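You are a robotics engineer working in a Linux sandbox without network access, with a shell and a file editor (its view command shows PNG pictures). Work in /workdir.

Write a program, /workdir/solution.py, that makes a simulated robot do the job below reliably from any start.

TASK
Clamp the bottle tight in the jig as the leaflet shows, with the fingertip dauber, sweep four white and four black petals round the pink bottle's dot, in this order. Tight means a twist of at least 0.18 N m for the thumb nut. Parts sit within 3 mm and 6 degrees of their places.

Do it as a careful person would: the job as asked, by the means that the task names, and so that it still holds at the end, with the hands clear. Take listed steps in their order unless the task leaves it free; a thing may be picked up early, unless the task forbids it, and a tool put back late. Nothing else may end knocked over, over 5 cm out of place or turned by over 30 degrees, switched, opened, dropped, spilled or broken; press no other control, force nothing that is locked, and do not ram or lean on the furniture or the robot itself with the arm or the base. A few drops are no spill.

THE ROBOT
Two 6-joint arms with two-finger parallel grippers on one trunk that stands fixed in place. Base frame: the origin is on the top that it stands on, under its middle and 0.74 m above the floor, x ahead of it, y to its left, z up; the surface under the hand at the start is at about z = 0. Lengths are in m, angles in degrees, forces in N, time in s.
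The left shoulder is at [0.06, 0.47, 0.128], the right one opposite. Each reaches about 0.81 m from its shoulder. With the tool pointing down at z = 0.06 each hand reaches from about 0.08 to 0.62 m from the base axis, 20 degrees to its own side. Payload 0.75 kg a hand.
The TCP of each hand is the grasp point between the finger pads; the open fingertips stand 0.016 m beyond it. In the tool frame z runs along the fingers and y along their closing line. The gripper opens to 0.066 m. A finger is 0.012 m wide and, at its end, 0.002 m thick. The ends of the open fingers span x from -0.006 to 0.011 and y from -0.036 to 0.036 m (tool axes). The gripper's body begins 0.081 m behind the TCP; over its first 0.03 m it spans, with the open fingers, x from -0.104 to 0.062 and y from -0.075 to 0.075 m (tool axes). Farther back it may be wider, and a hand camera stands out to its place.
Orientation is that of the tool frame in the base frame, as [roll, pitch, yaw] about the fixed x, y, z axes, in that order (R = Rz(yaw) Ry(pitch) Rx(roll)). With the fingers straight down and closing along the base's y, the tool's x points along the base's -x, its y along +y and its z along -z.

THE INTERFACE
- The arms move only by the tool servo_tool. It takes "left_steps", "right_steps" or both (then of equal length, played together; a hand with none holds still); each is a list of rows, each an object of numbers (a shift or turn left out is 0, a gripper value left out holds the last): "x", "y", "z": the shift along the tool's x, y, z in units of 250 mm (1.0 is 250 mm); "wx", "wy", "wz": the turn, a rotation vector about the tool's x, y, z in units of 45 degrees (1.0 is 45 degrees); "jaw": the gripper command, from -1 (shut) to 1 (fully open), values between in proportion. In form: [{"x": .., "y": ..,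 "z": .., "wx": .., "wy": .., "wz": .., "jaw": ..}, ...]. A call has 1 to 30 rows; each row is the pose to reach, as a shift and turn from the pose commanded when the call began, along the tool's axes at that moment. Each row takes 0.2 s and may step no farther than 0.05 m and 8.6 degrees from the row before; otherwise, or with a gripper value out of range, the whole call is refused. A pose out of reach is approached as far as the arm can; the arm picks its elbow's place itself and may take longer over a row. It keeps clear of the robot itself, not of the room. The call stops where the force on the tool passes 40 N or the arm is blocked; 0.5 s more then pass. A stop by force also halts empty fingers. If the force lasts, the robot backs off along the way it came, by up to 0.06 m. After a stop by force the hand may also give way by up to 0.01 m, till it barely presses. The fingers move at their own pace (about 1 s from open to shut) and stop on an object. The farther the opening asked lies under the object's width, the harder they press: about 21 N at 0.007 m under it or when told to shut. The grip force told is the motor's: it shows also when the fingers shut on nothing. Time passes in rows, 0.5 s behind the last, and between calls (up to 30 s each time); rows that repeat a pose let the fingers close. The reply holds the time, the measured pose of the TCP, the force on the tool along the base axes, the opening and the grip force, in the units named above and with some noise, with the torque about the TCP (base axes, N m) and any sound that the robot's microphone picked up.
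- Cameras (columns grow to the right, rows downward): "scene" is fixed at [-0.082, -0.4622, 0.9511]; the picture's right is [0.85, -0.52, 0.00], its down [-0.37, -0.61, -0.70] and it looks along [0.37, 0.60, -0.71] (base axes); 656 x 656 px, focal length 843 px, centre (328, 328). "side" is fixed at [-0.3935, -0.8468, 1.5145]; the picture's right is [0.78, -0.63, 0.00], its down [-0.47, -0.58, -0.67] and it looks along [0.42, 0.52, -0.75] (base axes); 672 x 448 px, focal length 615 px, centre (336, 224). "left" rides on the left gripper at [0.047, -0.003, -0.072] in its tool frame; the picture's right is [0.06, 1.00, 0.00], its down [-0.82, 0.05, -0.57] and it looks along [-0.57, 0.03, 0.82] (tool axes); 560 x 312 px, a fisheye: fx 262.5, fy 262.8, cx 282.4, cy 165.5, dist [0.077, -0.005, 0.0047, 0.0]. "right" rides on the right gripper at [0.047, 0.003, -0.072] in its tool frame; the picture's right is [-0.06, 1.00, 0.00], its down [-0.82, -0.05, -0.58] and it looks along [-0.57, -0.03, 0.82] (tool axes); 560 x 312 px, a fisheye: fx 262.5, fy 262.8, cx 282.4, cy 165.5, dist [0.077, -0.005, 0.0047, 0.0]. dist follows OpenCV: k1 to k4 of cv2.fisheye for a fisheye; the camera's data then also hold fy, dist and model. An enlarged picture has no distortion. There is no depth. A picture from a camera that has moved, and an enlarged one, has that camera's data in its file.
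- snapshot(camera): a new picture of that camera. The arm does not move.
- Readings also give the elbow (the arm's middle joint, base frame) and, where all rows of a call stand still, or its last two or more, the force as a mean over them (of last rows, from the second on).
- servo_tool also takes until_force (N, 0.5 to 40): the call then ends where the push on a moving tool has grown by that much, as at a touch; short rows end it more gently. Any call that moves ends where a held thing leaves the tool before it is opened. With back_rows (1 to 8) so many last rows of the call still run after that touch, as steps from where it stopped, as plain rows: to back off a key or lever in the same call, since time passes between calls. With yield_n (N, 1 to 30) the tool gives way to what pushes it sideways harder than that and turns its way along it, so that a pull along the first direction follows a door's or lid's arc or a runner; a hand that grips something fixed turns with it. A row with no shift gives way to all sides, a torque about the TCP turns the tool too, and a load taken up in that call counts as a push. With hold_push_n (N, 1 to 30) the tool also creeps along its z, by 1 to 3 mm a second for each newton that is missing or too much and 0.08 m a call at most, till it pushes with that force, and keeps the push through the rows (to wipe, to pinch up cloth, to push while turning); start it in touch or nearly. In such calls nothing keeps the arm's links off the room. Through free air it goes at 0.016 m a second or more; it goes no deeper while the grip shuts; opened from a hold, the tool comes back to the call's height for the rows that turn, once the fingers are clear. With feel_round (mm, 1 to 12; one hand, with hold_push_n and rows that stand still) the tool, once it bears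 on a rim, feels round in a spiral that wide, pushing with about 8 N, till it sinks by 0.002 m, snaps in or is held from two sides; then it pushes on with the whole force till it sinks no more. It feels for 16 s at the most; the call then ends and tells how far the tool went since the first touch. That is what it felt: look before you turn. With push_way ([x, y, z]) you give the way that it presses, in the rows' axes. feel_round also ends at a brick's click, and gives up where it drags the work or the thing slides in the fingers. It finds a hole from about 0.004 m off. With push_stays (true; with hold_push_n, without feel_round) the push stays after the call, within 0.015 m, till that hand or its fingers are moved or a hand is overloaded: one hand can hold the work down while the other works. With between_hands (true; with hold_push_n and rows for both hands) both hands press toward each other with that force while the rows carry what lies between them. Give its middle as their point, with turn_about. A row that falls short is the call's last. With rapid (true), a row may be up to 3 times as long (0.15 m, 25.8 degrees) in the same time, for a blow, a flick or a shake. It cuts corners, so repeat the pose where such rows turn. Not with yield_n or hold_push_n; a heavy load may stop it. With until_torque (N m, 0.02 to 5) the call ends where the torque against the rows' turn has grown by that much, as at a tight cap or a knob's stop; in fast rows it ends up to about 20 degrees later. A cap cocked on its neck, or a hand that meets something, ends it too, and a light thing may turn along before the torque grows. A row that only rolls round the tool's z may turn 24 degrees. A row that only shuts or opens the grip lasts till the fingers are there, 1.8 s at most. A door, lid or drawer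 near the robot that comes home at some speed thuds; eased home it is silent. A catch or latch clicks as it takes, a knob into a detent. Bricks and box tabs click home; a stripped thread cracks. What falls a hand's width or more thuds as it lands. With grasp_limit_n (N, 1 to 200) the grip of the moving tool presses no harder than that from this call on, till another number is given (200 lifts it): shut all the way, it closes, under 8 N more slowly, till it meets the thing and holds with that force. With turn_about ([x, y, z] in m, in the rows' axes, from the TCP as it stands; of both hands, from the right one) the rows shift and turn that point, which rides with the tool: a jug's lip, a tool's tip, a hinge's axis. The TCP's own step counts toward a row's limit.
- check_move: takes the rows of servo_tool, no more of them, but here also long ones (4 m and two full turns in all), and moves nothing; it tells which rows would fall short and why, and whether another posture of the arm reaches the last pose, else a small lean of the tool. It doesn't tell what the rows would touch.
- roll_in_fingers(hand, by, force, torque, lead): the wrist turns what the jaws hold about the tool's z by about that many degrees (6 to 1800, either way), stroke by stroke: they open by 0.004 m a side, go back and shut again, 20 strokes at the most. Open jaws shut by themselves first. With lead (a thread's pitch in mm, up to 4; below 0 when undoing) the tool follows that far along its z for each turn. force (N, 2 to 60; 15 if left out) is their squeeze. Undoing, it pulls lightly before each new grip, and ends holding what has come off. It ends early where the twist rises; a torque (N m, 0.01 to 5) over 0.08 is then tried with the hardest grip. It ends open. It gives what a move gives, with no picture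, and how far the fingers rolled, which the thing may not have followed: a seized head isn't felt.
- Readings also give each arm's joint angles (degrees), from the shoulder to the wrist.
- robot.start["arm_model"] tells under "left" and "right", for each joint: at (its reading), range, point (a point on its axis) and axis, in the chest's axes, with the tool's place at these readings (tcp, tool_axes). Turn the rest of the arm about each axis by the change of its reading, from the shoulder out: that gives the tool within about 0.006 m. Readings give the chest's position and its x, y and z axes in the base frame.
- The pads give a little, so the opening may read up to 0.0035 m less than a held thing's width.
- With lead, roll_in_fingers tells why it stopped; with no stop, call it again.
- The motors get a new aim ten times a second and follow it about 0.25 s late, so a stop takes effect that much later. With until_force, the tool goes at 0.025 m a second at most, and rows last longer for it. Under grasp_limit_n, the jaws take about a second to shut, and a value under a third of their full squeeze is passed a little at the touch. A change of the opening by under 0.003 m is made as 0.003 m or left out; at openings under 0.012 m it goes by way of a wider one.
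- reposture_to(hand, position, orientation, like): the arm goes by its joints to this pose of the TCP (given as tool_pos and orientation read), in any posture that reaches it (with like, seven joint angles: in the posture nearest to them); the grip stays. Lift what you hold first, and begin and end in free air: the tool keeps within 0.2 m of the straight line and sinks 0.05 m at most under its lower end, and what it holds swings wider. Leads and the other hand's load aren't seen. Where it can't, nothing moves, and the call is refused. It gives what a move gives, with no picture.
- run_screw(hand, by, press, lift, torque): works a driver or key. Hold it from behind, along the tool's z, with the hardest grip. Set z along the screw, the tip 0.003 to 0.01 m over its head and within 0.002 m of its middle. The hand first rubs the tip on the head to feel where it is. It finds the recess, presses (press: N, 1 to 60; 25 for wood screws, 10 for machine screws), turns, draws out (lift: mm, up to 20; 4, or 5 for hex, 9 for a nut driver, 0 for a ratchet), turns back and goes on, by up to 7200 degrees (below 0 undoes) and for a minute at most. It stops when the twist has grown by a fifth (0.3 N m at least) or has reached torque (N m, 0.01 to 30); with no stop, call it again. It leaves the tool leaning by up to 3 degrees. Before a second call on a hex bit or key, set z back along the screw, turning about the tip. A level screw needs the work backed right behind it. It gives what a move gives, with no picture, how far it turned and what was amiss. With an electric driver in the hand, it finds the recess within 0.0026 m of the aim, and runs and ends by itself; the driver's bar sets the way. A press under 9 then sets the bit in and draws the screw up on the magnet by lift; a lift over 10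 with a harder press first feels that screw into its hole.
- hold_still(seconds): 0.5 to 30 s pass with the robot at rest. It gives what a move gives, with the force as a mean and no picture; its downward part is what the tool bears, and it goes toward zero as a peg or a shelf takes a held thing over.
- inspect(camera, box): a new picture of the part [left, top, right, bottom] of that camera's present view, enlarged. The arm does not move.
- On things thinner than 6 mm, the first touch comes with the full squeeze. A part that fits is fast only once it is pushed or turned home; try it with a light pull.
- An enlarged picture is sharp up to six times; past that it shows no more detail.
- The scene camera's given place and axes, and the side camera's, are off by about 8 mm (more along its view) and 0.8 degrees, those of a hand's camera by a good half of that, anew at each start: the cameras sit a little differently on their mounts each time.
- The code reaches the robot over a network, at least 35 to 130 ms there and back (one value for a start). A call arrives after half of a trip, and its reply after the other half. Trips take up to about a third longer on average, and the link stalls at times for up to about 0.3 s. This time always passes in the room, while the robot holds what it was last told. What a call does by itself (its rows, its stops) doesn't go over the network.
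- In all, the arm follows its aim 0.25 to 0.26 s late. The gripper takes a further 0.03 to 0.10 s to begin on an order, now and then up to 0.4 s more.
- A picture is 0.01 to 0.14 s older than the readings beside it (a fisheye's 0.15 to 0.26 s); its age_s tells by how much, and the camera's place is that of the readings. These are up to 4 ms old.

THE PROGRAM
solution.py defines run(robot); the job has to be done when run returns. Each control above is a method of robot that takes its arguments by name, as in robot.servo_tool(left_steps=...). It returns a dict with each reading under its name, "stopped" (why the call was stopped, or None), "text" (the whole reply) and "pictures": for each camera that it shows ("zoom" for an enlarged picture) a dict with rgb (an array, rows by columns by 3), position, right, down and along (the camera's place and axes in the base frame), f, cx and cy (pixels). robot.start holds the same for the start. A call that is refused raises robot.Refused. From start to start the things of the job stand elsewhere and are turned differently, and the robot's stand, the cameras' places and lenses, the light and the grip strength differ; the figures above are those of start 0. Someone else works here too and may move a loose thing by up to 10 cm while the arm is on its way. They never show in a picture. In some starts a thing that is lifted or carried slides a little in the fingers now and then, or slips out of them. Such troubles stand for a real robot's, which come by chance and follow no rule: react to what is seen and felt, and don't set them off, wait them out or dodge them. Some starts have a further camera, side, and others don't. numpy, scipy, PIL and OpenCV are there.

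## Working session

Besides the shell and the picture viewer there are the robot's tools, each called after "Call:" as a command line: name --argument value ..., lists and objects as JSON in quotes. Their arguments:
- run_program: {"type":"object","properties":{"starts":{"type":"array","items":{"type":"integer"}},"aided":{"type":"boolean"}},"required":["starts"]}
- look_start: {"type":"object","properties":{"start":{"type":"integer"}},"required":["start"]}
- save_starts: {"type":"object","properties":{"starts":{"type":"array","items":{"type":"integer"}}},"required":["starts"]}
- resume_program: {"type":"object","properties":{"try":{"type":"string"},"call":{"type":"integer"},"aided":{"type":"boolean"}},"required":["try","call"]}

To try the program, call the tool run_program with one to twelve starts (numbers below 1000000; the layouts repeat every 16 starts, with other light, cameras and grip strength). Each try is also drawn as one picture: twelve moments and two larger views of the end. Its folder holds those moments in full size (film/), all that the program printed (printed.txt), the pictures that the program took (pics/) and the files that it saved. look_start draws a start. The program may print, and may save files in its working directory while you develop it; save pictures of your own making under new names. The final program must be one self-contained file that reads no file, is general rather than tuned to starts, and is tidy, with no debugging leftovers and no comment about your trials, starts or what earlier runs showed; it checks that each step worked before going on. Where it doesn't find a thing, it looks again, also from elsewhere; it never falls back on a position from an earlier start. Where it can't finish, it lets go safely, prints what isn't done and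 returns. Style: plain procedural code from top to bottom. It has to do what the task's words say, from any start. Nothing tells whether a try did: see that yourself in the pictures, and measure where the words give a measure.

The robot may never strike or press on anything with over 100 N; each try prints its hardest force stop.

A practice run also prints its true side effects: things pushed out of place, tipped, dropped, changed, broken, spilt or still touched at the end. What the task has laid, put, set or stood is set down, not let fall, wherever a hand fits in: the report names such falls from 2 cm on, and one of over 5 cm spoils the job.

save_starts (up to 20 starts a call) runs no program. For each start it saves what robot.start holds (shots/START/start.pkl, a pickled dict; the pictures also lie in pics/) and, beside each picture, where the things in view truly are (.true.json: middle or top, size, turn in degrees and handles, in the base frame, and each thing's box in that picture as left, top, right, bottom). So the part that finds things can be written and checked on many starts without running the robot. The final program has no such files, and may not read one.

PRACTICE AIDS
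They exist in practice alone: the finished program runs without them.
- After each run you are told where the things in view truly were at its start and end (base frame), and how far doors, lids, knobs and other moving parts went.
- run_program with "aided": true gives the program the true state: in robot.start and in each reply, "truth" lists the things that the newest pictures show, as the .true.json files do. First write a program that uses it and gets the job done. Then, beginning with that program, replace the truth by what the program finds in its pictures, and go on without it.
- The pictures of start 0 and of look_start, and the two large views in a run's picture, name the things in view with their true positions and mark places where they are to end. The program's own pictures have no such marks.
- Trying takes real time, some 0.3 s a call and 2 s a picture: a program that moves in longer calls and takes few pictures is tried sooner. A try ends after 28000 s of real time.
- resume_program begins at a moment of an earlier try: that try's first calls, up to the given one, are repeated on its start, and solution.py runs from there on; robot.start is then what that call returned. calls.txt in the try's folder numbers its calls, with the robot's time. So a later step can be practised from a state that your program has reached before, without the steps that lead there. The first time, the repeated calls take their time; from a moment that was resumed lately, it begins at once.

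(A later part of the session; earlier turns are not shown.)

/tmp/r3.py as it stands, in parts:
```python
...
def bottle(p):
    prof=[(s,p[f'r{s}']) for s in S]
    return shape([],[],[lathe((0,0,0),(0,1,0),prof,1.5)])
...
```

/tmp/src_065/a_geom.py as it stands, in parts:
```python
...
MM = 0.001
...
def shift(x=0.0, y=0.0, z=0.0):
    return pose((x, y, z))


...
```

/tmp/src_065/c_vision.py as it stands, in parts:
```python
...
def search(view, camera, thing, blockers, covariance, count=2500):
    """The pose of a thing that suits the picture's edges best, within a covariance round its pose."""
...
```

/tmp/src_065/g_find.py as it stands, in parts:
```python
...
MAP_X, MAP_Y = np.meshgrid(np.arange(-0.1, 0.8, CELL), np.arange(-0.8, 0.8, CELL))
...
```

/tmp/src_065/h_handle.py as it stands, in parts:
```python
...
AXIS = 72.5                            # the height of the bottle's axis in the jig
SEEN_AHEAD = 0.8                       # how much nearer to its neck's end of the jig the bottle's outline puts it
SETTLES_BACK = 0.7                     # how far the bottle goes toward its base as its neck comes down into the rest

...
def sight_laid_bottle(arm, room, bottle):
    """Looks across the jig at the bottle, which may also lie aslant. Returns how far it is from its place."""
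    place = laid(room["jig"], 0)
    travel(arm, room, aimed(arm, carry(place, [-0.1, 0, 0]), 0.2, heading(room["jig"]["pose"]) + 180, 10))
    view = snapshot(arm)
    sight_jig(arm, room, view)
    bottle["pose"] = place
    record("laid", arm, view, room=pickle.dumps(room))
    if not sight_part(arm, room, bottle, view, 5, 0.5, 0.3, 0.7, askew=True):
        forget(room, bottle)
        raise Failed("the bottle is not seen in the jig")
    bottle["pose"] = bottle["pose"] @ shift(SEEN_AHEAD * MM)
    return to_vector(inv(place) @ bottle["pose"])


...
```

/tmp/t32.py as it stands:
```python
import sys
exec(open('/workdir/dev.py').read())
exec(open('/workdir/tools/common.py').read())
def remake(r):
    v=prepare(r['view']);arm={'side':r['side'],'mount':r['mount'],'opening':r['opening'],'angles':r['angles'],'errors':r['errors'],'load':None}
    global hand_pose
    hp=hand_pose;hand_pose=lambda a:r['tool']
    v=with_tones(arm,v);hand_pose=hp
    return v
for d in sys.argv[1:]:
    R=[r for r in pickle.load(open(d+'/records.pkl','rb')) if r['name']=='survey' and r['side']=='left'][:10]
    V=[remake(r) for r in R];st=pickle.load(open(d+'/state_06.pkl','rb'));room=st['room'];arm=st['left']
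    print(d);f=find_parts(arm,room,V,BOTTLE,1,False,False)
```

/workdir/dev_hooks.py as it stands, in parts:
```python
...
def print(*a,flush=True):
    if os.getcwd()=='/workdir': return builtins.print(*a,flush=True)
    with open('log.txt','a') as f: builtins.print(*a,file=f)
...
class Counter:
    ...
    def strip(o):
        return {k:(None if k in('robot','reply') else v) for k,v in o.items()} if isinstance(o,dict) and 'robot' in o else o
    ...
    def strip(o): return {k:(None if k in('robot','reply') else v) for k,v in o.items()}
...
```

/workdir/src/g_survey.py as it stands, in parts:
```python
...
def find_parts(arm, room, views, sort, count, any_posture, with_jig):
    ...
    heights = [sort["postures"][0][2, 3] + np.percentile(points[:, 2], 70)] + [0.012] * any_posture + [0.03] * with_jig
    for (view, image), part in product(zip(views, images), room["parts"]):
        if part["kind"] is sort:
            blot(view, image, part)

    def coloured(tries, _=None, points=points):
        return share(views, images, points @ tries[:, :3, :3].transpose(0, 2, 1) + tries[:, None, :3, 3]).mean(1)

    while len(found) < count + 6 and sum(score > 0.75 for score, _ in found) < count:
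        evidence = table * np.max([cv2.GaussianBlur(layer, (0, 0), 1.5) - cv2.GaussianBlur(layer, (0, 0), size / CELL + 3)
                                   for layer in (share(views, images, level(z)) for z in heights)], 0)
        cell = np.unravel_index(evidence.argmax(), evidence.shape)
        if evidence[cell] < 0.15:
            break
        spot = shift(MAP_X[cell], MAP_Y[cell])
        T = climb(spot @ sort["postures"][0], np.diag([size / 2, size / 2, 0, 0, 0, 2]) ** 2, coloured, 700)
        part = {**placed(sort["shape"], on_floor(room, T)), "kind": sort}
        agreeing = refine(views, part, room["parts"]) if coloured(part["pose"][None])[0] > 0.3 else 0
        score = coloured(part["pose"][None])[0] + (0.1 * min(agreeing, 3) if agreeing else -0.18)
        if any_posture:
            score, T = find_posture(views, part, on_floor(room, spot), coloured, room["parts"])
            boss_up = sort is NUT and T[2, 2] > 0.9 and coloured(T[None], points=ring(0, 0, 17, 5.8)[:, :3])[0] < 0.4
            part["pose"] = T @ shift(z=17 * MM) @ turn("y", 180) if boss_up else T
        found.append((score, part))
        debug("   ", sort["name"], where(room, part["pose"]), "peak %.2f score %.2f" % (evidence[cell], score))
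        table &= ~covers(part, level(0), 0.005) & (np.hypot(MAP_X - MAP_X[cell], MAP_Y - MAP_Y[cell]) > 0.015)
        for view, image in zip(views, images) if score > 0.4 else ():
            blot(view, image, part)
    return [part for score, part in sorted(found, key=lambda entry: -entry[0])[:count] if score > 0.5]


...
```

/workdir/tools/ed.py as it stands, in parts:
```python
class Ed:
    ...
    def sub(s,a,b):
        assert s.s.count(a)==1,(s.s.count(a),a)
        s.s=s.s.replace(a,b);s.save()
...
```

View /tmp/a.png

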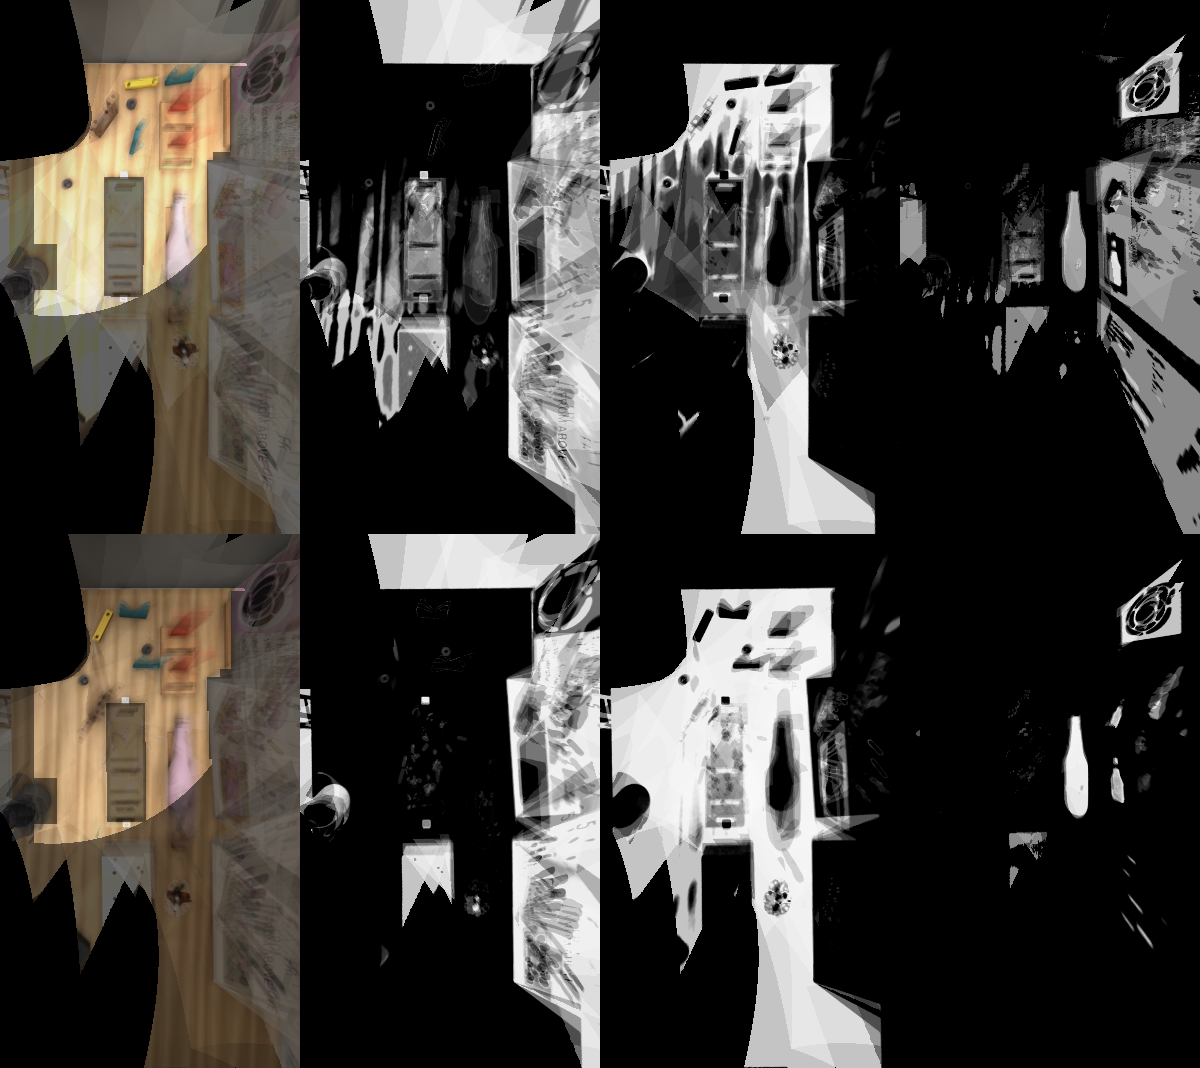

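```bash
cd /workdir; python3 - <<'E'
import sys; sys.path.insert(0,'tools')
from ed import Ed
e=Ed('g_survey.py')
e.sub('while len(found) < count + 6 and','while len(found) < count + 9 and')
e.sub('(np.hypot(MAP_X - MAP_X[cell], MAP_Y - MAP_Y[cell]) > 0.015)','(np.hypot(MAP_X - MAP_X[cell], MAP_Y - MAP_Y[cell]) > max(0.015, size / 3))')
e=Ed('h_handle.py')
e.sub('''SEEN_AHEAD = 0.8                       # how much nearer to its neck's end of the jig the bottle's outline puts it
''','')
e.sub('''    bottle["pose"] = bottle["pose"] @ shift(SEEN_AHEAD * MM)
''','')
E
python3 /tmp/t32.py runs/065_start54 runs/065_start44; cat src/d_arm.py
```

```text
runs/065_start54
    bottle [391.2   69.05  40.    -0.    -0.     0.67] peak 0.73 score 0.41
    bottle [352.6  173.78  40.    -0.    -0.   -17.01] peak 0.70 score 0.34
    bottle [ 425.02  529.53   40.     -0.     -0.   -135.85] peak 0.62 score 0.36
    bottle [155.19  -8.76  40.    -0.    -0.   -90.17] peak 0.59 score 0.86
runs/065_start44
    bottle [155.23  -8.68  40.    -0.     0.   -90.15] peak 0.88 score 1.02

# ---------------------------------------------------------------- the arms

JOINTS = [0, 1, 3, 4, 5, 6]            # the third of the seven readings belongs to no joint
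DOWN = pose(R=np.diag([-1.0, 1.0, -1.0]))
FULL_OPENING, EMPTY = 66.0, 6.0        # millimetres; fingers that shut further than EMPTY hold nothing
WRIST_REACH = 0.597                    # from the shoulder, with the elbow still a little bent
TIPS = shift(3.9 * MM, 0, 15.5 * MM)   # the point between the fingertips, in the tool's frame
# What is unknown about an arm: six joint offsets (degrees), the sag of shoulder, elbow and
# wrist (degrees per N m), and the place of its foot beside the jig (mm).
ERROR_SPREAD = np.r_[2.0, 2.0, 2.0, 3.0, 3.0, 3.0, 0.2, 0.4, 1.0, 1.0, 20.0, 20.0, 1.0]


class Failed(Exception):
    """A step of the job could not be done."""


def new_arm(robot, side):
    first = robot.start
    arm = {"robot": robot, "side": side, "model": first["arm_model"][side], "errors": np.zeros(len(ERROR_SPREAD)),
           "error_doubt": np.diag(ERROR_SPREAD ** 2), "sightings": [], "fix": np.zeros(6), "load": None,
           "chest": pose(first["chest position"], np.array(first["chest axes"]).T)}
    note(arm, first)
    arm["mount"] = inv(arm["read"]) @ prepare(first["pictures"][side])["told"]
    arm["home"] = arm["angles"]
    arm["foot"] = carry(arm["chest"], arm["model"]["point"][0]) * [1, 1, 0]
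    return arm


def note(arm, reply):
    side = arm["side"]
    arm["reply"] = reply
    arm["read"] = pose(reply[side + "_tool_pos"],
                       Rotation.from_euler("xyz", reply[side + "_orientation"], degrees=True).as_matrix())
    arm["angles"] = np.array(reply[side + "_joint angles"])[JOINTS]
    arm["opening"] = reply[side + "_opening"] / MM
    arm["force"] = np.array(reply.get(side + "_mean force", reply[side + "_force"]))
    return reply


def forward(arm, angles):
    """Tool poses, joint axes and points on them, for rows of six joint angles."""
    model, angles = arm["model"], np.atleast_2d(angles)
    T = np.tile(arm["chest"], (len(angles), 1, 1))
    axes, points = [], []
    for column, k in enumerate(JOINTS):
        axis, point = unit(np.array(model["axis"][k])), np.array(model["point"][k])
        axes.append(T[:, :3, :3] @ axis)
        points.append(T[:, :3, :3] @ point + T[:, :3, 3])
        step = np.tile(np.eye(4), (len(angles), 1, 1))
        step[:, :3, :3] = Rotation.from_rotvec(np.outer(angles[:, column] - model["at"][k], axis) * DEG).as_matrix()
        step[:, :3, 3] = point - step[:, :3, :3] @ point
        T = T @ step
    tool = pose(model["tcp"], Rotation.from_matrix(np.array(model["tool_axes"]).T).as_matrix())
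    return T @ tool, np.stack(axes, 1), np.stack(points, 1)


def warp(arm, angles, errors):
    """Transforms from the tool's pose as read to its true pose, for rows of joint angles."""
    tools, axes, points = forward(arm, angles)
    hand = tools[:, :3, :3] @ [-0.015, 0, -0.11] + tools[:, :3, 3]
    masses = ((0.8, (points[:, 1] + points[:, 2]) / 2, 1), (0.9, (points[:, 2] + points[:, 4]) / 2, 2), (0.75, hand, 4))
    bent = np.atleast_2d(angles) + errors[:6]
    for joint, sag in zip((1, 2, 3, 4), errors[6:10]):
        for mass, middle, last in masses:
            if joint <= last:
                bent[:, joint] += sag * (np.cross(middle - points[:, joint], [0, 0, -9.8 * mass]) * axes[:, joint]).sum(1)
    return pose(errors[10:] * MM) @ forward(arm, bent)[0] @ np.linalg.inv(tools)


def true_pose(arm, angles):
    return warp(arm, angles, arm["errors"])[0] @ forward(arm, angles)[0][0]


def hand_pose(arm):
    """Where the tool truly is: the reading, corrected by the calibration and by the last look."""
    T = warp(arm, arm["angles"], arm["errors"])[0] @ arm["read"]
    return pose(T[:3, 3] + arm["fix"][:3], Rotation.from_rotvec(arm["fix"][3:]).as_matrix() @ T[:3, :3])


def correct(arm, true):
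    """Takes over a true pose of the tool that was seen in a picture."""
    T = warp(arm, arm["angles"], arm["errors"])[0] @ arm["read"]
    arm["fix"] = np.r_[true[:3, 3] - T[:3, 3], to_vector(true @ inv(T))[3:]]


def pose_doubt(arm):
    """Covariance of the tool's true pose, in its own frame."""
    base = warp(arm, arm["angles"], arm["errors"])[0] @ arm["read"]
    rates = np.stack([to_vector(inv(base) @ warp(arm, arm["angles"], arm["errors"] + 0.01 * step)[0] @ arm["read"])
                      for step in np.eye(len(ERROR_SPREAD))], 1) / 0.01
    return rates @ arm["error_doubt"] @ rates.T + np.diag(spread(1.0, 0.3) ** 2)


def calibrate(arm):
    """Fits the arm's errors to all the tool poses that were seen against the jig."""
    angles, reads, trues, weights = (np.array(column) for column in zip(*arm["sightings"]))

    def misses(errors):
        gaps = np.linalg.inv(trues) @ warp(arm, angles, errors) @ reads
        gaps = np.c_[gaps[:, :3, 3], Rotation.from_matrix(gaps[:, :3, :3]).as_rotvec()]
        return np.r_[np.einsum("kij,kj->ki", weights, gaps).ravel(), errors / ERROR_SPREAD]

    result = least_squares(misses, arm["errors"], loss="soft_l1", f_scale=2.0)
    arm["errors"], arm["error_doubt"] = result.x, np.linalg.inv(result.jac.T @ result.jac)


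def joint_rates(arm, angles):
    """How the tool shifts and turns, in the base's axes, for each degree of each joint."""
    tools, axes, points = forward(arm, angles)
    return np.r_[np.cross(axes[0], tools[0, :3, 3] - points[0]).T, axes[0].T] * DEG


def overreach(arm, angles):
    """For rows of joint angles, how far they are beyond a safe range (degrees) or reach (mm); below zero within both."""
    low, high = np.array(arm["model"]["range"])[JOINTS].T
    points = forward(arm, angles)[2]
    beyond = np.maximum(low + 3 - angles, angles - high + 3).max(-1)
    return np.maximum(beyond, (np.linalg.norm(points[:, 4] - points[:, 1], axis=1) - WRIST_REACH) / MM)


def angles_for(arm, target):
    """Joint angles that put the tool at a true pose with the elbow up, or None if it is out of reach."""
    bearing = np.arctan2(*(target[:3, 3] - 0.19 * target[:3, 2] - arm["foot"])[1::-1]) / DEG
    angles = np.array([arm["model"]["axis"][0][2] * bearing, 10.0, 100.0, 0.0, 70.0, 0.0])
    tools, axes, _ = forward(arm, angles)
    angles[5] = wrap(heading(inv(tools[0]) @ target) * np.sign(axes[0, 5] @ tools[0, :3, 2]))
    for _ in range(20):
        tool = true_pose(arm, angles)
        gap = np.r_[target[:3, 3] - tool[:3, 3], to_vector(target @ inv(tool))[3:]]
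        if np.abs(gap).max() < 1e-4:
            angles[5] = wrap(angles[5])
            return angles if overreach(arm, angles)[0] < 0 else None
        rates = joint_rates(arm, angles)
        step = np.linalg.solve(rates.T @ rates + 1e-9 * np.eye(6), rates.T @ gap)
        angles = angles + step * min(1, 25 / np.abs(step).max())
    return None


def row(step):
    return dict(zip(("x", "y", "z", "wx", "wy", "wz"), map(float, np.r_[step[:3] / 0.25, step[3:] / DEG / 45])))


def play(arm, rows, **options):
    """Plays rows. Unless options ask for a stop, a stop means that the hand has met or lost something."""
    try:
        reply = note(arm, arm["robot"].servo_tool(**{arm["side"] + "_steps": rows}, **options))
    except arm["robot"].Refused as refusal:
        raise Failed("a move of the %s arm was refused: %s" % (arm["side"], refusal))
    if reply["stopped"] and not options:
        raise Failed("the %s arm %s" % (arm["side"], reply["stopped"].split(";")[0]))
    return reply


def follow(arm, path, rest=1, **options):
    """Plays tool poses, given relative to the present one, in as few calls as they need."""
    path, origin = list(path) + [path[-1]] * rest, np.eye(4)
    for first in range(0, len(path), 30):
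        reply = play(arm, [row(to_vector(inv(origin) @ T)) for T in path[first:first + 30]], **options)
        origin = path[first:first + 30][-1]
        if reply["stopped"]:
            break
    return reply


def eased(step, pace=20.0, spin=6.0):
    """Shares of a step, row by row, that start and end gently: pace mm and spin degrees a row at most."""
    count = int(np.ceil(1.3 * max(np.linalg.norm(step[:3]) / MM / pace, np.linalg.norm(step[3:]) / DEG / spin, 0.1)))
    s = np.arange(1, count + 1) / count
    return s - 0.3 * np.sin(2 * np.pi * s) / (2 * np.pi)


def glide(arm, target, pace=20.0, rest=1, **options):
    """A straight move to a true pose near by."""
    step = to_vector(inv(hand_pose(arm)) @ target)
    return follow(arm, [from_vector(step * s) for s in eased(step, pace)], rest, **options)


def settle(arm, target, mm=(1.0, 1.0, 2.0), degrees=0.7, tries=12, point=np.eye(4)):
    """Nudges a point that rides with the tool to a true pose; the joints stick, so it takes many small steps."""
    for count in range(tries + 1):
        now = hand_pose(arm) @ point
        gap = np.r_[target[:3, 3] - now[:3, 3], to_vector(target @ inv(now))[3:]]
        if (np.abs(to_vector(inv(target) @ now)) <= spread(np.array(mm), np.array(degrees))).all():
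            return True
        if count < tries:
            gap *= np.r_[0.55, 0.55, 0.8, 0.5, 0.5, 0.5] if count else 0.8
            aim = pose(now[:3, 3] + gap[:3], Rotation.from_rotvec(gap[3:]).as_matrix() @ now[:3, :3])
            glide(arm, aim @ inv(point), rest=0)
    return False


def set_opening(arm, millimetres, rows=1, **options):
    jaw = float(np.clip(2 * millimetres / FULL_OPENING - 1, -1, 1))
    return play(arm, [{"jaw": jaw}] * rows, **options)
```

```bash
cd /workdir; sed -n '/^===== 9 /,/^===== 13 /p' runs/065_start55/log.txt | grep -v "\[k0\|jig match\|located" | cut -c1-170
```

```text
===== 9 fit_part end stop (0, -154, 6.0) 12 attempt 0 call 182 t 321.0
grasp [ 156.17  377.32 -179.91] 0.7 0 (0, 0, 0)
grasp [156.36 275.91 179.92] 0.9 0 (0, 0, 0)
way with 1 vias; gaps [20. 20. 20.]
end stop match 0.90 of 138 [2.39 2.18 0.33 0.59 0.07 0.16]
end stop match 0.97 of 117 [ 0.98 -0.05  0.26 -0.18 -0.27 -0.23]
settled [ 0.82  0.59  0.57 -0.26 -0.09 -0.03]
closed 10.9 27.8
load match 0.98 of 122 [-0.12  0.03 -0.52  0.31  1.78  0.23]
load match 0.97 of 141 [-1.1   0.41  0.68 -0.54 -2.86 -0.12]
fetched 0.7033675200695054 [ 0.02  0.   -1.  ] [-2.79 -0.26 56.98]
way with 3 vias; gaps [ 8.46 20.   20.   20.   20.  ]
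load match 0.99 of 141 [-0.43  0.1   0.36 -0.15  0.29 -0.27]
load match 0.96 of 143 [ 0.74 -0.39 -0.56  0.74  1.63  0.3 ]
eased [ 4.24  2.03  7.31 -0.32 -0.18 -0.94] [-8.4  9.6  9.4]
felt [ 3.26  0.52  3.66  0.78 -0.23 -1.85] [-1.6   0.53  6.36] stopped in row 5 (left hand): it sank and bears again, or is held from two sides; the commanded pose is now
eased [ 1.4   2.09  3.27  1.08 -0.01 -0.76] [ 2.7 -7.1 12.1]
load match 0.95 of 92 [  1.14   0.27  -2.27  -0.99 -15.64  -0.58]
seen [-8.67  0.9   8.95  0.26 15.62 -0.18]
load match 0.96 of 96 [ 0.04  0.25  0.06  0.44  0.16 -0.13]
load match 0.92 of 107 [ 0.24 -0.04  0.05  0.08  0.97 -0.04]
eased [ 2.06  0.6   9.7  -0.13 -0.06 -0.09] [  4.4 -10.3  11.2]
felt [ 6.1  -0.62  4.92  0.3   0.97  0.83] [-0.12 -0.34  6.12] stopped in row 5 (left hand): it sank and bears again, or is held from two sides; the commanded pose is now
eased [1.27 1.24 4.71 0.99 0.9  0.68] [ 3.7 -6.4 12.2]
load match 0.79 of 82 [ 3.35 -0.13 -0.07 -0.82 -8.19  0.62]
seen [-1.26  0.6   6.55  0.3   9.05  0.04]
load match 0.96 of 82 [ -5.42   0.07  -2.5    0.4  -14.22  -0.04]
load match 0.98 of 82 [-0.78 -0.01 -0.74 -0.12 -2.42  0.02]
eased [  2.19 -16.86  14.19   0.89   2.21   0.22] [ 5.9 -6.2  8.8]
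felt [  2.95 -17.63  13.64   0.76   2.13   3.67] [-0.71  1.88  5.83] None
eased [  3.67 -16.39  13.32   0.37   1.38   1.49] [ 5.4 -4.   8.9]
load match 0.95 of 82 [-0.4  -0.01 -0.96  0.1  -1.33 -0.28]
seen [  1.8  -16.56  13.97   0.21   2.71   1.79]
load match 0.94 of 84 [-0.27  0.03 -0.19 -0.06 -0.81 -0.06]
load match 0.94 of 83 [-0.16  0.02 -0.25  0.04 -0.9   0.1 ]
eased [  7.42 -16.92  14.01   0.04   2.77   0.83] [-0.3  0.1  0.2]
felt [  6.09 -14.63  13.63   1.05   2.93   0.66] [-0.14  0.66  5.88] None
eased [  6.14 -13.81  13.34   1.07   2.53   1.06] [ 0.1 -1.6  8.9]
load match 0.98 of 83 [ 0.49 -0.04 -0.54 -0.2  -1.08 -0.03]
seen [  5.43 -13.63  14.31   0.85   3.57   0.96]
Trouble: the end stop does not go into its place
load match 1.00 of 84 [-0.18  0.04 -0.21  0.15 -0.97  0.22]
===== 10 fit_part end stop (0, -154, 6.0) 12 attempt 1 call 568 t 732.2
fetched 137.11012566770236 [ 0.69 -0.01 -0.73] [-29.47   0.15  35.44]
spot cost 1.5478969351650278 17 0.0338486684482899
set aside at [ 19.26 358.61  -0.    -0.    -0.    88.94] 0.0 43.46870065203987
way with 1 vias; gaps [ 0.97 20.   20.  ]
load match 0.98 of 84 [-0.09 -0.02 -0.05 -0.05 -0.23  0.07]
load match 0.99 of 84 [ 0.1  -0.02  0.14  0.05  0.33 -0.02]
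down [ 0.71 -0.9   3.07 -0.28 -0.35  0.23]
grasp [ 20.17 359.3   89.17] 1.6 0 (0, 0, 0)
way with 1 vias; gaps [20. 20. 20.]
end stop match 0.99 of 127 [ 5.51  0.15  0.01  0.17 -0.38  0.34]
end stop match 0.99 of 140 [ 0.43  0.34  0.76 -0.14 -0.23  0.26]
settled [ 0.55  0.31 -0.04 -0.05 -0.02  0.05]
closed 10.9 27.9
load match 0.99 of 141 [-0.2   0.18 -0.84 -0.28  0.26  0.3 ]
load match 0.99 of 141 [-0.08  0.06  0.06 -0.11 -0.12 -0.08]
fetched 0.7075908174987245 [-0.   -0.01 -1.  ] [-0.79  0.14 56.77]
way with 2 vias; gaps [20. 20. 20. 20.]
load match 0.96 of 141 [-0.13 -0.02  0.08  0.05 -0.09 -0.2 ]
load match 0.97 of 141 [ 0.16 -0.01 -0.07  0.02  0.09 -0.03]
eased [-1.    0.41  1.32  0.3   0.17 -0.1 ] [ 4.4 -9.9  9.9]
load match 0.97 of 118 [-0.02  0.03  0.03 -0.14 -0.29 -0.01]
seen [-0.92  0.51  1.34  0.21  0.4  -0.07]
end stop match 0.89 of 138 [-0.13  0.58  1.06  0.29 -0.22 -0.03]
SEATED end stop [-0.13  0.58  1.06  0.29 -0.22 -0.03]
===== 11 fit_part end stop (0, 154, 6.0) 12 attempt 0 call 618 t 809.2
grasp [156.36 275.91 179.92] 0.6 0 (0, 0, 0)
end stop match 0.83 of 144 [2.97 0.33 1.23 0.32 0.08 0.89]
end stop match 0.98 of 121 [ 0.34  0.46 -0.24  0.19 -0.29 -0.67]
settled [ 0.16  0.7   0.05 -0.12  0.02  0.06]
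closed 10.9 27.9
load match 0.98 of 121 [-0.34  0.19 -0.11  0.04  1.38  0.21]
load match 0.97 of 141 [-0.91  0.37  0.57 -0.28 -2.28 -0.15]
fetched 0.4608289687793331 [ 0.02 -0.   -1.  ] [-2.19 -0.08 57.82]
way with 3 vias; gaps [ 8.03 20.   14.4  20.   20.  ]
load match 0.98 of 141 [-0.34  0.05  0.31 -0.05  0.69 -0.05]
load match 0.94 of 141 [ 0.18 -0.16 -0.15  0.32  0.06  0.08]
eased [ 1.42  0.76  9.42 -0.    0.01 -0.16] [-3.3  1.7 11.7]
felt [ 7.67  0.13  2.83 -0.16 -0.7  -0.37] [-1.04 -1.05  6.29] stopped in row 5 (left hand): it sank and bears again, or is held from two sides; the commanded pose is now
eased [ 7.75  0.46  2.82 -0.24 -1.01 -0.37] [-10.7   6.6   8.2]
load match 0.99 of 94 [  0.6   -0.1   -1.49  -0.06 -14.21  -0.28]
seen [-2.17  0.24  6.42 -0.09 13.35 -0.14]
load match 0.98 of 107 [ 0.16  0.09 -0.02  0.34  0.26 -0.15]
load match 0.91 of 109 [ 0.19 -0.09 -0.03  0.12  0.8   0.03]
eased [-0.28 -0.13 11.41  0.16 -0.12  0.2 ] [ 0.1 -0.1 10.2]
felt [ 6.15  0.17  5.36 -0.3  -0.44  0.68] [ 0.1  -1.46  6.21] None
eased [ 6.73  0.46  4.97 -0.28 -0.84  0.38] [-12.2   5.6  10.2]
load match 0.87 of 85 [ 1.85  0.03 -0.64 -0.44 -5.98 -0.09]
seen [ 4.2   0.04  6.61 -0.75  5.2   0.32]
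load match 0.89 of 85 [-0.33  0.17  0.16  0.42 -0.65 -0.17]
load match 0.92 of 84 [-0.32  0.09  0.01 -0.19 -0.7   0.19]
eased [-0.14  0.05 10.54 -0.03  0.03 -0.01] [-0.4  0.2  9.5]
felt [ 5.99 -0.29  5.36  0.03 -0.96 -0.41] [-0.65 -1.11  6.3 ] None
eased [ 5.86 -0.29  5.48 -0.15 -1.27 -0.39] [-13.5   2.8  10.4]
load match 0.96 of 85 [ -4.01   0.1   -1.94  -0.35 -19.28   0.11]
seen [-11.5   -0.34   9.83  -0.54  18.2   -0.82]
load match 0.95 of 133 [-0.35  0.01 -0.17  0.94 -1.05  0.19]
load match 0.96 of 127 [-0.03 -0.79 -0.05  0.54 -0.23  0.37]
eased [-0.87  0.8  17.88  0.47  0.05  0.21] [ 6.  -2.9  9.2]
felt [-10.11   1.21  13.17   1.9    1.01   3.41] [ 0.32 -1.    5.97] None
eased [-3.13  0.12 13.85  0.09  0.12  0.28] [ 8.3 -3.5  8.1]
load match 0.94 of 147 [ 0.2   0.34  4.69 -0.4   5.19  0.39]
seen [ 3.76 -0.24  9.78  0.01 -5.05 -0.11]
Trouble: the end stop does not go into its place
load match 0.93 of 150 [-0.06 -0.45  0.11  0.2   0.03  0.1 ]
===== 12 fit_part end stop (0, 154, 6.0) 12 attempt 1 call 748 t 1005.1
fetched 0.7025627383059605 [ 0.59  0.03 -0.81] [-27.25  -2.06  48.45]
spot cost 0.09134118039303815 1 0.045
set aside at [ 26.14 284.3   -0.    -0.     0.   160.94] 0.0 36.022764088811684
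way with 1 vias; gaps [17.66 20.   20.  ]
load match 0.99 of 141 [-3.92 -0.47  5.95  0.24  2.46  0.03]
load match 0.99 of 136 [0.36 0.03 0.24 0.   2.23 0.13]
down [-1.19 -0.41  1.24  0.05  0.3   0.12]
grasp [ 27.39 284.3  161.05] 0.5 0 (0, 0, 0)
end stop match 0.87 of 213 [ 2.06 -3.31  0.71 -0.13  0.03  0.54]
end stop match 1.00 of 138 [-0.19  0.13 -0.08  0.03 -0.28 -0.61]
settled [-0.68 -0.38 -0.67 -0.09  0.1  -0.12]
closed 10.9 28.0
load match 0.99 of 140 [-0.43 -0.48 -0.8  -0.75  0.4   0.02]
load match 1.00 of 140 [-0.18  0.03  0.13  0.09  0.   -0.23]
fetched 0.4655027886295596 [-0.01 -0.01 -1.  ] [ 0.18  0.35 57.51]
way with 1 vias; gaps [20. 20. 20.]
load match 0.98 of 140 [ 0.13  0.01 -0.1  -0.11  0.25 -0.03]
   [k100]
   [k101]
load match 0.96 of 140 [-0.02 -0.04 -0.01  0.15  0.12  0.03]
   [k102]
   [k103]
eased [-0.88  0.12  0.82  0.3   0.04  0.07] [-4.2  3.4 13.3]
load match 0.97 of 118 [-0.03 -0.01 -0.02  0.04  0.06  0.02]
   [k104]
   [k105]
seen [-1.12  0.36  0.33  0.39  0.06 -0.11]
end stop match 0.89 of 138 [-0.34  0.13  0.76 -0.08 -0.37  0.11]
   [k106]
SEATED end stop [-0.34  0.13  0.76 -0.08 -0.37  0.11]
===== 13 fit_part neck rest (0, 90, 18.0) 105 attempt 0 call 798 t 1063.3
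```

```bash
cd /workdir; cat > /tmp/t34.py <<'E'
import re,glob,sys
for f in sorted(sum([glob.glob('/workdir/runs/%s_start*/log.txt'%r) for r in sys.argv[1:]],[])):
    t=open(f).read();out=[]
    if '===== 1 calib' not in t: continue
    for blk in t.split('===== ')[1:]:
        head=blk.split('\n')[0]
        if 'fit_part' not in head: continue
        name=re.search(r'fit_part (.*?) \((.*?),(.*?),',head)
        g=re.findall(r'closed \S+ (\S+)',blk)
        e=re.search(r'eased \[(.*?)\]',blk)
        out.append('%s%s:%d/%d'%(name.group(1).split()[-1][:3],name.group(3).strip(),blk.count('\nfelt'),blk.count('\nseen')))
        if g: grip=g[0]
    print(f.split('/')[-2],grip,' '.join(out))
E
python3 /tmp/t34.py 04* 05* 065
```

```text
041_start0 21.4 sad-105:0/1 sad-15:0/1 sto-154:0/1 sto154:0/1 sto154:0/0 res90:0/1 bar90:0/1 nut90:0/1 nut90:0/1 nut90:0/0
041_start1 20.7 sad-105:0/1 sad-15:0/1 sto-154:0/1 sto154:0/1 sto154:0/1 res90:0/1 bar90:0/1 nut90:0/1 nut90:0/1 nut90:0/0 nut90:0/0 nut90:0/0 nut90:0/0 nut90:0/0
041_start10 25.2 sad-105:0/1 sad-15:0/3 sto-154:0/2 sto154:0/0 sto154:0/0
041_start11 33.0 sad-105:0/1 sad-15:0/1 sto-154:0/1 sto154:0/1 res90:0/4 res90:0/1 bar90:0/1 nut90:0/1 nut90:0/1
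041_start2 33.0 sad-105:0/1 sad-15:0/1 sto-154:0/2 sto154:0/1 res90:0/1 bar90:0/1
041_start3 21.8 sad-105:0/1 sad-15:0/1 sto-154:0/1 sto154:0/0
041_start4 26.6 sad-105:0/1 sad-15:0/1 sto-154:0/2 sto154:0/1 res90:0/4 res90:0/2 bar90:0/0 bar90:0/0 bar90:0/0 bar90:0/0 bar90:0/0 bar90:0/0
041_start5 33.1 sad-105:0/2 sad-15:0/1 sto-154:0/1 sto154:0/1 res90:0/1 bar90:0/1 nut90:0/1 nut90:0/1 nut90:0/0
041_start6 32.9 sad-105:0/4 sad-15:0/1 sto-154:0/1 sto154:0/1 sto154:0/0 res90:0/1 bar90:0/1 nut90:0/1 nut90:0/1
041_start7 24.1 sad-105:0/2 sad-15:0/1 sto-154:0/4 sto154:0/0 sto154:0/0 sto154:0/1 sto154:0/1 res90:0/1 res90:0/2 bar90:0/0 bar90:0/1 nut90:0/1 nut90:0/1
041_start8 32.8 sad-105:0/1 sad-15:0/1 sto-154:0/1 sto154:0/1 res90:0/1 bar90:0/3 nut90:0/1 nut90:0/1 nut90:0/0
041_start9 32.8 sad-105:0/1 sad-15:0/1 sto-154:0/2 sto154:0/1 res90:0/0 res90:0/0
042_start0 21.1 sad-105:0/1 sad-15:0/1 sto-154:0/2 sto154:0/1 res90:0/1 bar90:0/1 nut90:0/1 nut90:0/1 nut90:0/0
042_start1 20.9 sad-105:0/1 sad-15:0/1 sto-154:0/1 sto154:0/1 res90:0/1 bar90:0/1 nut90:0/1 nut90:0/1
042_start10 25.7 sad-105:0/3 sad-15:0/2 sto-154:0/2 sto154:0/1 res90:0/1 bar90:0/4 bar90:0/4 bar90:0/2 nut90:0/1 nut90:0/1
042_start12 32.9 sad-105:0/1 sad-15:0/1 sto-154:0/1 sto154:0/1 res90:0/1 bar90:0/1 nut90:0/1 nut90:0/1
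042_start13 32.7 sad-105:0/1 sad-15:0/1 sto-154:0/2 sto154:0/1 res90:0/3 bar90:0/1 nut90:0/1 nut90:0/1
042_start14 33.2 sad-105:0/1 sad-15:0/1 sto-154:0/1 sto154:0/1 res90:0/0 res90:0/1 bar90:0/1 nut90:0/1 nut90:0/1 nut90:0/0
042_start2 33.6 sad-105:0/1 sad-15:0/1 sto-154:0/2 sto154:0/1 res90:0/3 bar90:0/1 nut90:0/1 nut90:0/1
042_start3 21.7 sad-105:0/2 sad-15:0/2 sto-154:0/1 sto154:0/1 res90:0/1 bar90:0/1 bar90:0/1 bar90:0/1 bar90:0/1 bar90:0/2 nut90:0/0 nut90:0/1 nut90:0/1
042_start4 26.3 sad-105:0/1 sad-15:0/1 sto-154:0/1 sto154:0/1 res90:0/4 bar90:0/2 nut90:0/1 nut90:0/1 nut90:0/0
042_start5 33.2 sad-105:0/2 sad-15:0/1 sto-154:0/2 sto154:0/1 res90:0/1 bar90:0/1 nut90:0/1 nut90:0/1 nut90:0/0
042_start7 24.0 sad-105:0/1 sad-15:0/1 sto-154:0/2 sto154:0/1 res90:0/3 bar90:0/1 nut90:0/1 nut90:0/0 nut90:0/1
042_start9 33.5 sad-105:0/1 sad-15:0/1 sto-154:0/1 sto154:0/1 res90:0/1 bar90:0/2 nut90:0/1 nut90:0/1
046_start16 32.8 sad-105:0/1 sad-15:0/1 sto-154:1/1 sto154:1/1 res90:0/1 bar90:1/1 nut90:0/1 nut90:1/1
046_start17 30.0 sad-105:0/1 sad-15:0/1 sto-154:0/1 sto154:0/1 res90:1/1 bar90:1/1 nut90:0/2 nut90:0/1
046_start18 24.2 sad-105:0/1 sad-15:0/1 sto-154:0/1 sto154:0/1 res90:0/1 bar90:0/1 nut90:0/1 nut90:0/1
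046_start19 27.3 sad-105:0/1 sad-15:1/1 sto-154:0/1 sto154:0/1 res90:1/1 bar90:1/1 nut90:0/1 nut90:0/1
046_start20 25.3 sad-105:0/1 sad-15:0/1 sto-154:0/1 sto154:0/1 res90:1/1 bar90:0/1 nut90:0/1 nut90:0/1
046_start21 20.5 sad-105:0/1 sad-15:0/1 sto-154:1/1 sto154:0/1 res90:0/1 bar90:0/1 nut90:0/1 nut90:0/1
046_start22 32.9 sad-105:0/1 sad-15:0/1 sto-154:1/2 sto-154:0/0 sto154:1/1 res90:0/1 bar90:1/1 nut90:0/1 nut90:0/1
046_start23 27.8 sad-105:0/0 sad-105:0/0 sad-105:0/0 sad-105:0/0 sad-105:0/0 sad-105:0/0
046_start24 33.1 sad-105:0/1 sad-15:0/1 sto-154:0/1 sto154:0/1 res90:0/1 bar90:0/0 bar90:1/1 nut90:1/1 nut90:1/1
046_start25 31.2 sad-105:0/1 sad-15:0/1 sto-154:0/1 sto154:0/1 res90:0/1 bar90:1/1 nut90:0/1 nut90:0/1
046_start26 32.2 sad-105:0/1 sad-15:0/0 sad-15:0/0 sad-15:0/0 sad-15:0/0 sad-15:0/0 sad-15:0/0
046_start27 32.9 sad-105:1/1 sad-15:0/1 sto-154:1/2 sto154:1/1 res90:1/1 bar90:0/0 bar90:0/1 nut90:0/1 nut90:0/1
047_start0 32.9 
047_start1 32.9 
047_start2 32.9 
047_start3 32.9 
047_start4 32.9 
047_start5 32.9 
047_start6 32.9 
047_start9 32.9 
052_start0 20.6 sad-105:0/0 sad-105:0/1 sad-15:1/1 sto-154:0/0 sto-154:0/1 sto154:0/1 res90:0/0 res90:0/1 bar90:0/0 bar90:1/1 nut90:0/0 nut90:0/0 nut90:1/1 nut90:0/0 nut90:0/0 nut90:0/0 nut90:0/0 nut90:0/0 nut90:0/0
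052_start10 24.4 sad-105:0/0 sad-105:0/1 sad-15:0/1 sto-154:0/0 sto-154:0/1 sto154:0/1 res90:0/0 res90:0/1 bar90:0/0 bar90:1/1 nut90:0/0 nut90:0/0 nut90:0/1 nut90:0/1
052_start13 33.0 sad-105:0/0 sad-105:0/1 sad-15:0/1 sto-154:0/0 sto-154:0/1 sto154:0/0 sto154:0/0 sto154:0/0 sto154:0/0 sto154:0/0 sto154:0/0
052_start3 22.4 sad-105:0/0 sad-105:0/1 sad-15:0/1 sto-154:0/0 sto-154:0/1 sto154:0/1 res90:0/0 res90:0/0 res90:0/1 bar90:0/0 bar90:0/1 nut90:0/0 nut90:0/1 nut90:0/0 nut90:0/0 nut90:0/0 nut90:0/0 nut90:0/0 nut90:0/0
052_start5 32.8 sad-105:0/0 sad-105:0/1 sad-15:0/1 sto-154:0/0 sto-154:0/1 sto154:0/0 sto154:0/0 sto154:0/0 sto154:0/0 sto154:0/1 res90:0/0 res90:0/1 bar90:0/0 bar90:0/1 nut90:0/0 nut90:1/1 nut90:0/1
052_start7 24.0 sad-105:0/0 sad-105:0/1 sad-15:0/0 sad-15:0/0 sad-15:0/1 sto-154:0/0 sto-154:1/2 sto154:0/0 sto154:0/0 sto154:0/0 sto154:0/1 res90:0/0 res90:0/1 bar90:0/0 bar90:0/1 nut90:0/0 nut90:0/0 nut90:0/1 nut90:0/0 nut90:0/1
053_start28 33.3 sad-105:0/1 sad-15:0/1 sto-154:0/1 sto154:0/1 res90:0/1 bar90:0/1 nut90:0/0 nut90:0/1 nut90:0/1
053_start29 25.6 sad-105:0/1 sad-15:0/1 sto-154:0/1 sto154:0/1 res90:1/1 bar90:0/1 nut90:0/1 nut90:0/1
053_start30 33.3 sad-105:0/1 sad-15:0/1 sto-154:0/1 sto154:1/1 res90:0/1 bar90:0/1 nut90:0/0 nut90:0/1 nut90:0/1
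053_start31 32.8 sad-105:1/1 sad-15:0/1 sto-154:0/1 sto154:1/1 res90:1/1 bar90:0/1 nut90:0/1 nut90:1/1
053_start32 21.3 sad-105:0/1 sad-15:0/1 sto-154:0/1 sto154:0/1 res90:1/1 bar90:2/2 nut90:0/1 nut90:1/1
053_start33 25.1 sad-105:0/1 sad-15:0/1 sto-154:0/1 sto-154:0/0 sto154:1/1 res90:0/1 bar90:0/1 nut90:0/1 nut90:0/1
053_start34 32.7 sad-105:0/1 sad-15:0/1 sto-154:0/1 sto154:0/1 res90:0/1 bar90:1/1 nut90:0/1 nut90:0/1
053_start35 33.1 sad-105:0/1 sad-15:0/1 sto-154:0/1 sto154:1/1 res90:0/1 bar90:0/1 nut90:0/1 nut90:0/1
053_start36 33.1 sad-105:0/1 sad-15:0/1 sto-154:1/1 sto-154:0/0 sto154:0/1 res90:0/1 bar90:0/0 bar90:1/1 nut90:0/1 nut90:0/1
053_start37 23.3 sad-105:0/1 sad-15:1/1 sto-154:0/1 sto154:1/1 res90:1/1 bar90:0/1 nut90:0/1 nut90:0/0 nut90:1/1
053_start38 29.8 sad-105:0/1 sad-15:0/1 sto-154:0/1 sto154:0/1 res90:1/1 bar90:1/1 nut90:0/1 nut90:0/1
053_start39 33.5 sad-105:0/1 sad-15:0/1 sto-154:1/2 sto154:1/1 res90:1/1 bar90:0/1 nut90:0/1 nut90:0/1
065_start44 25.2 sad-105:0/1 sad-15:0/1 sto-154:0/1 sto154:0/1 res90:0/1 bar90:0/1 nut90:0/1 nut90:0/1
065_start45 25.2 sad-105:0/0 sad-105:0/0 sad-105:0/0 sad-105:0/0 sad-105:0/0 sad-105:0/1 sad-15:0/1 sto-154:0/2 sto154:0/1 res90:1/1 bar90:0/1 nut90:0/2 nut90:0/1 nut90:0/0
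065_start46 25.8 sad-105:0/1 sad-15:0/1 sto-154:0/1 sto154:0/1 res90:0/1 bar90:0/1 nut90:0/1 nut90:0/1
065_start49 32.8 sad-105:0/1 sad-15:0/1 sto-154:0/1 sto154:1/2 res90:0/1 bar90:0/1 nut90:0/1 nut90:0/1
065_start52 33.2 sad-105:0/1 sad-15:0/1 sto-154:0/1 sto154:0/1 res90:0/1 bar90:0/1 nut90:0/1 nut90:0/1
065_start53 33.4 sad-105:0/1 sad-15:0/1 sto-154:0/1 sto154:0/1 res90:1/1 bar90:0/1 nut90:0/1 nut90:0/0 nut90:0/1
065_start54 31.1 sad-105:0/1 sad-15:0/1 sto-154:4/4 sto-154:3/3 sto154:0/1 res90:1/1
065_start55 27.4 sad-105:0/1 sad-15:0/1 sto-154:4/4 sto-154:0/1 sto154:4/4 sto154:0/1 res90:0/1 bar90:0/1 nut90:0/1 nut90:0/1
065_start56 32.9 sad-105:0/1 sad-15:0/1 sto-154:0/1 sto154:1/1 res90:0/1 bar90:0/1 nut90:0/1 nut90:0/0 nut90:1/1
065_start57 31.0 sad-105:0/1 sad-15:0/1 sto-154:2/2 sto154:0/1 res90:1/1 bar90:0/1 nut90:0/1 nut90:0/1
065_start58 29.4 sad-105:0/1 sad-15:0/1 sto-154:0/1 sto154:0/1 res90:0/1 bar90:0/1 nut90:0/1 nut90:0/1
065_start59 28.9 sad-105:0/1 sad-15:0/1 sto-154:0/1 sto154:0/1 res90:1/1 bar90:0/1 nut90:0/1 nut90:0/1
```

```bash
cd /workdir; cat src/f_look.py; sed -n 290,302p src/h_handle.py
```

```text
# ---------------------------------------------------------------- looking with a hand's camera

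def finger_edges(opening):
    """The edges of the two fingers that the hand's camera sees, in the tool's frame."""
    lines = (((8.9, -0.1, 15.5), (-1, -0.1, 15.5), 0.6), ((-1, -0.1, 15.5), (-14, 3.5, -20), 1.5),
             ((8.9, 1.8, 15.5), (15.2, 15.6, -16), 1.5))
    return [stroke(*[(x, side * (opening / 2 + y), z) for x, y, z in (a, b)], pitch)
            for side in (1, -1) for a, b, pitch in lines]


def snapshot(arm):
    return prepare(arm["robot"].snapshot(camera=arm["side"])["pictures"][arm["side"]])


def enlarged(arm, wide, points, margin=12):
    """An enlarged picture of the part of the hand camera's view that holds these points."""
    pixels = project(wide, carry(inv(hand_pose(arm) @ arm["mount"]), points))
    rows, columns = wide["rgb"].shape[:2]
    low, high = (np.clip(end, 0, [columns, rows]) for end in (pixels.min(0), pixels.max(0)))
    half = np.clip((high - low).max() / 2 + margin, 50, 150)
    middle = np.clip((low + high) / 2, half, [columns - half, rows - half])
    box = [int(value) for value in np.r_[middle - half, middle + half]]
    return prepare(arm["robot"].inspect(camera=arm["side"], box=box)["pictures"]["zoom"])


def own_blockers(arm, tool):
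    """What hides the view from the hand itself: the fingers, and what they hold."""
    blockers = [placed(shape([], finger_solids(arm["opening"], 1.0)), tool)]
    if arm["load"]:
        blockers.append(placed(arm["load"]["shape"], tool @ arm["grip"]))
    return blockers


def find_mount(arm):
    """Finds the camera's place on the hand from how it sees the open and half-open fingers."""
    told = None
    for opening in (FULL_OPENING, 36.0, FULL_OPENING):
        set_opening(arm, opening, 4)
        wide = snapshot(arm)
        fingers = placed(shape(finger_edges(arm["opening"]), []), np.eye(4))
        if told is None:
            told, doubt = inv(arm["read"]) @ wide["told"], np.diag(spread(np.array([4, 4, 6]), 0.35) ** 2)
            A = transfer(told)
            arm["mount"] = inv(search(wide, told, fingers, [], A @ doubt @ A.T, 5000)) @ told
            arm["mount"] = pose(fit([wide], arm["mount"], [fingers], doubt=doubt)[:3, 3], told[:3, :3])
        near = enlarged(arm, wide, carry(hand_pose(arm), fingers["shape"]["edges"][:, :3]), 0)
        arm["mount"] = fit([wide, near], arm["mount"], [fingers], doubt=doubt, reaches=(4, 3, 2, 2))
        doubt = wide["doubt"] + np.diag(spread(0.2, 0.05) ** 2)
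    if fingers["match"] < 0.6:
        raise Failed("the %s camera does not make out its fingers" % arm["side"])


def camera_doubt(arm):
    A = transfer(inv(arm["mount"]))
    return A @ pose_doubt(arm) @ A.T


def sight_jig(arm, room, view, wide_search=False):
    """Finds the tool's true pose from the jig's edges, and adds it to the arm's calibration."""
    jig, tool = room["jig"], hand_pose(arm)
    camera, doubt = tool @ arm["mount"], camera_doubt(arm)
    others = [part for part in room["parts"] if part is not arm["load"]]
    if wide_search:
        A = transfer(inv(jig["pose"]) @ camera)
        seen = search(view, camera, jig, own_blockers(arm, tool) + others, A @ doubt @ A.T, 4000)
        camera = jig["pose"] @ inv(seen) @ camera
    camera = fit([view], camera, [jig], own_blockers(arm, camera @ inv(arm["mount"])) + others, 4 * doubt, (5, 3, 2, 2))
    debug("jig match %.2f of %d" % (jig["match"], jig["count"]), to_vector(inv(tool) @ camera @ inv(arm["mount"])) / spread(1, 1))
    if jig["match"] < 0.75 or jig["count"] < (200 if wide_search else 60):
        return False
    A = transfer(arm["mount"])
    weight = np.linalg.cholesky(np.linalg.inv(A @ view["doubt"] @ A.T + np.diag(spread(0.5, 0.25) ** 2))).T
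    arm["sightings"].append((arm["angles"], arm["read"], camera @ inv(arm["mount"]), weight))
    calibrate(arm)
    correct(arm, camera @ inv(arm["mount"]))
    return True


def sight_load(arm, room, view):
    """Finds how the held part sits between the fingers, in which it may have slid and swivelled."""
    blockers = own_blockers(arm, np.eye(4))[:1] + [placed(thing["shape"], inv(hand_pose(arm)) @ thing["pose"])
                                                   for thing in obstacles(arm, room)]
    guesses = [placed(arm["load"]["shape"], arm["grip"], mm, degrees, inv(arm["grip"]) @ TIPS)
               for mm, degrees in (((2.5, 0.7, 2.5), (1.5, 5, 1.5)), ((6, 1.5, 6), (10, 20, 4)), ((10, 1.5, 10), (10, 45, 4)))]
    load = locate(view, arm["mount"], guesses[:2], blockers)
    if load["match"] < 0.6:
        load = locate(view, arm["mount"], guesses[2:], blockers)
    debug("load match %.2f of %d" % (load["match"], load["count"]), gap(TIPS, load["pose"] @ inv(arm["grip"]) @ TIPS))
    keep("load", view, arm["mount"], [load], blockers)
    if load["match"] < 0.6 or arm["opening"] < EMPTY:
        raise Failed("the %s has slipped in the fingers" % arm["load"]["kind"]["name"])
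    arm["grip"] = load["pose"]


def sight_part(arm, room, part, view, mm=6.0, degrees=5.0, tilt=0.7, rise=3.0, askew=False):
    """Finds a part near where it was last seen: tilted as it was or, with askew, perhaps not. Returns whether it is there."""
    tool = hand_pose(arm)
    blockers = own_blockers(arm, tool) + obstacles(arm, room, part)
    tilt, room_axes = 4.0 if has_fallen(part) else tilt, pose(R=part["pose"][:3, :3].T)
    guesses = [placed(part["shape"], part["pose"], (mm, mm, rise), (tilt, tilt, degrees), room_axes),
               placed(part["shape"], part["pose"], 8, 7)]
    seen = locate(view, tool @ arm["mount"], guesses[:1 + askew], blockers)
    debug(part["kind"]["name"], "match %.2f of %d" % (seen["match"], seen["count"]), gap(part["pose"], seen["pose"]))
    keep("part", view, tool @ arm["mount"], [seen], blockers)
    if seen["match"] > 0.65:
        part["pose"] = seen["pose"]
    return seen["match"] > 0.65


def aimed(arm, point, distance, yaw, lean):
    """A tool pose that shows a point at this distance, in the part of the picture that the fingers leave free."""
    R = (turn("z", yaw) @ turn("y", lean) @ DOWN)[:3, :3]
    sight = arm["mount"][:3, :3] @ [0, -np.sin(16 * DEG), np.cos(16 * DEG)]
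    return pose(np.asarray(point) - R @ (arm["mount"][:3, 3] + distance * sight), R)


# ---------------------------------------------------------------- putting a part into the jig

def look_at_both(arm, room):
    """Measures the held part and the jig in one picture."""
    view = snapshot(arm)
    sight_load(arm, room, view)
    sight_jig(arm, room, view)
    keep("both", view, hand_pose(arm) @ arm["mount"], [room["jig"]], own_blockers(arm, hand_pose(arm)) + [p for p in room["parts"] if p is not arm["load"]])


def look_at_seated(arm, room, part):
```

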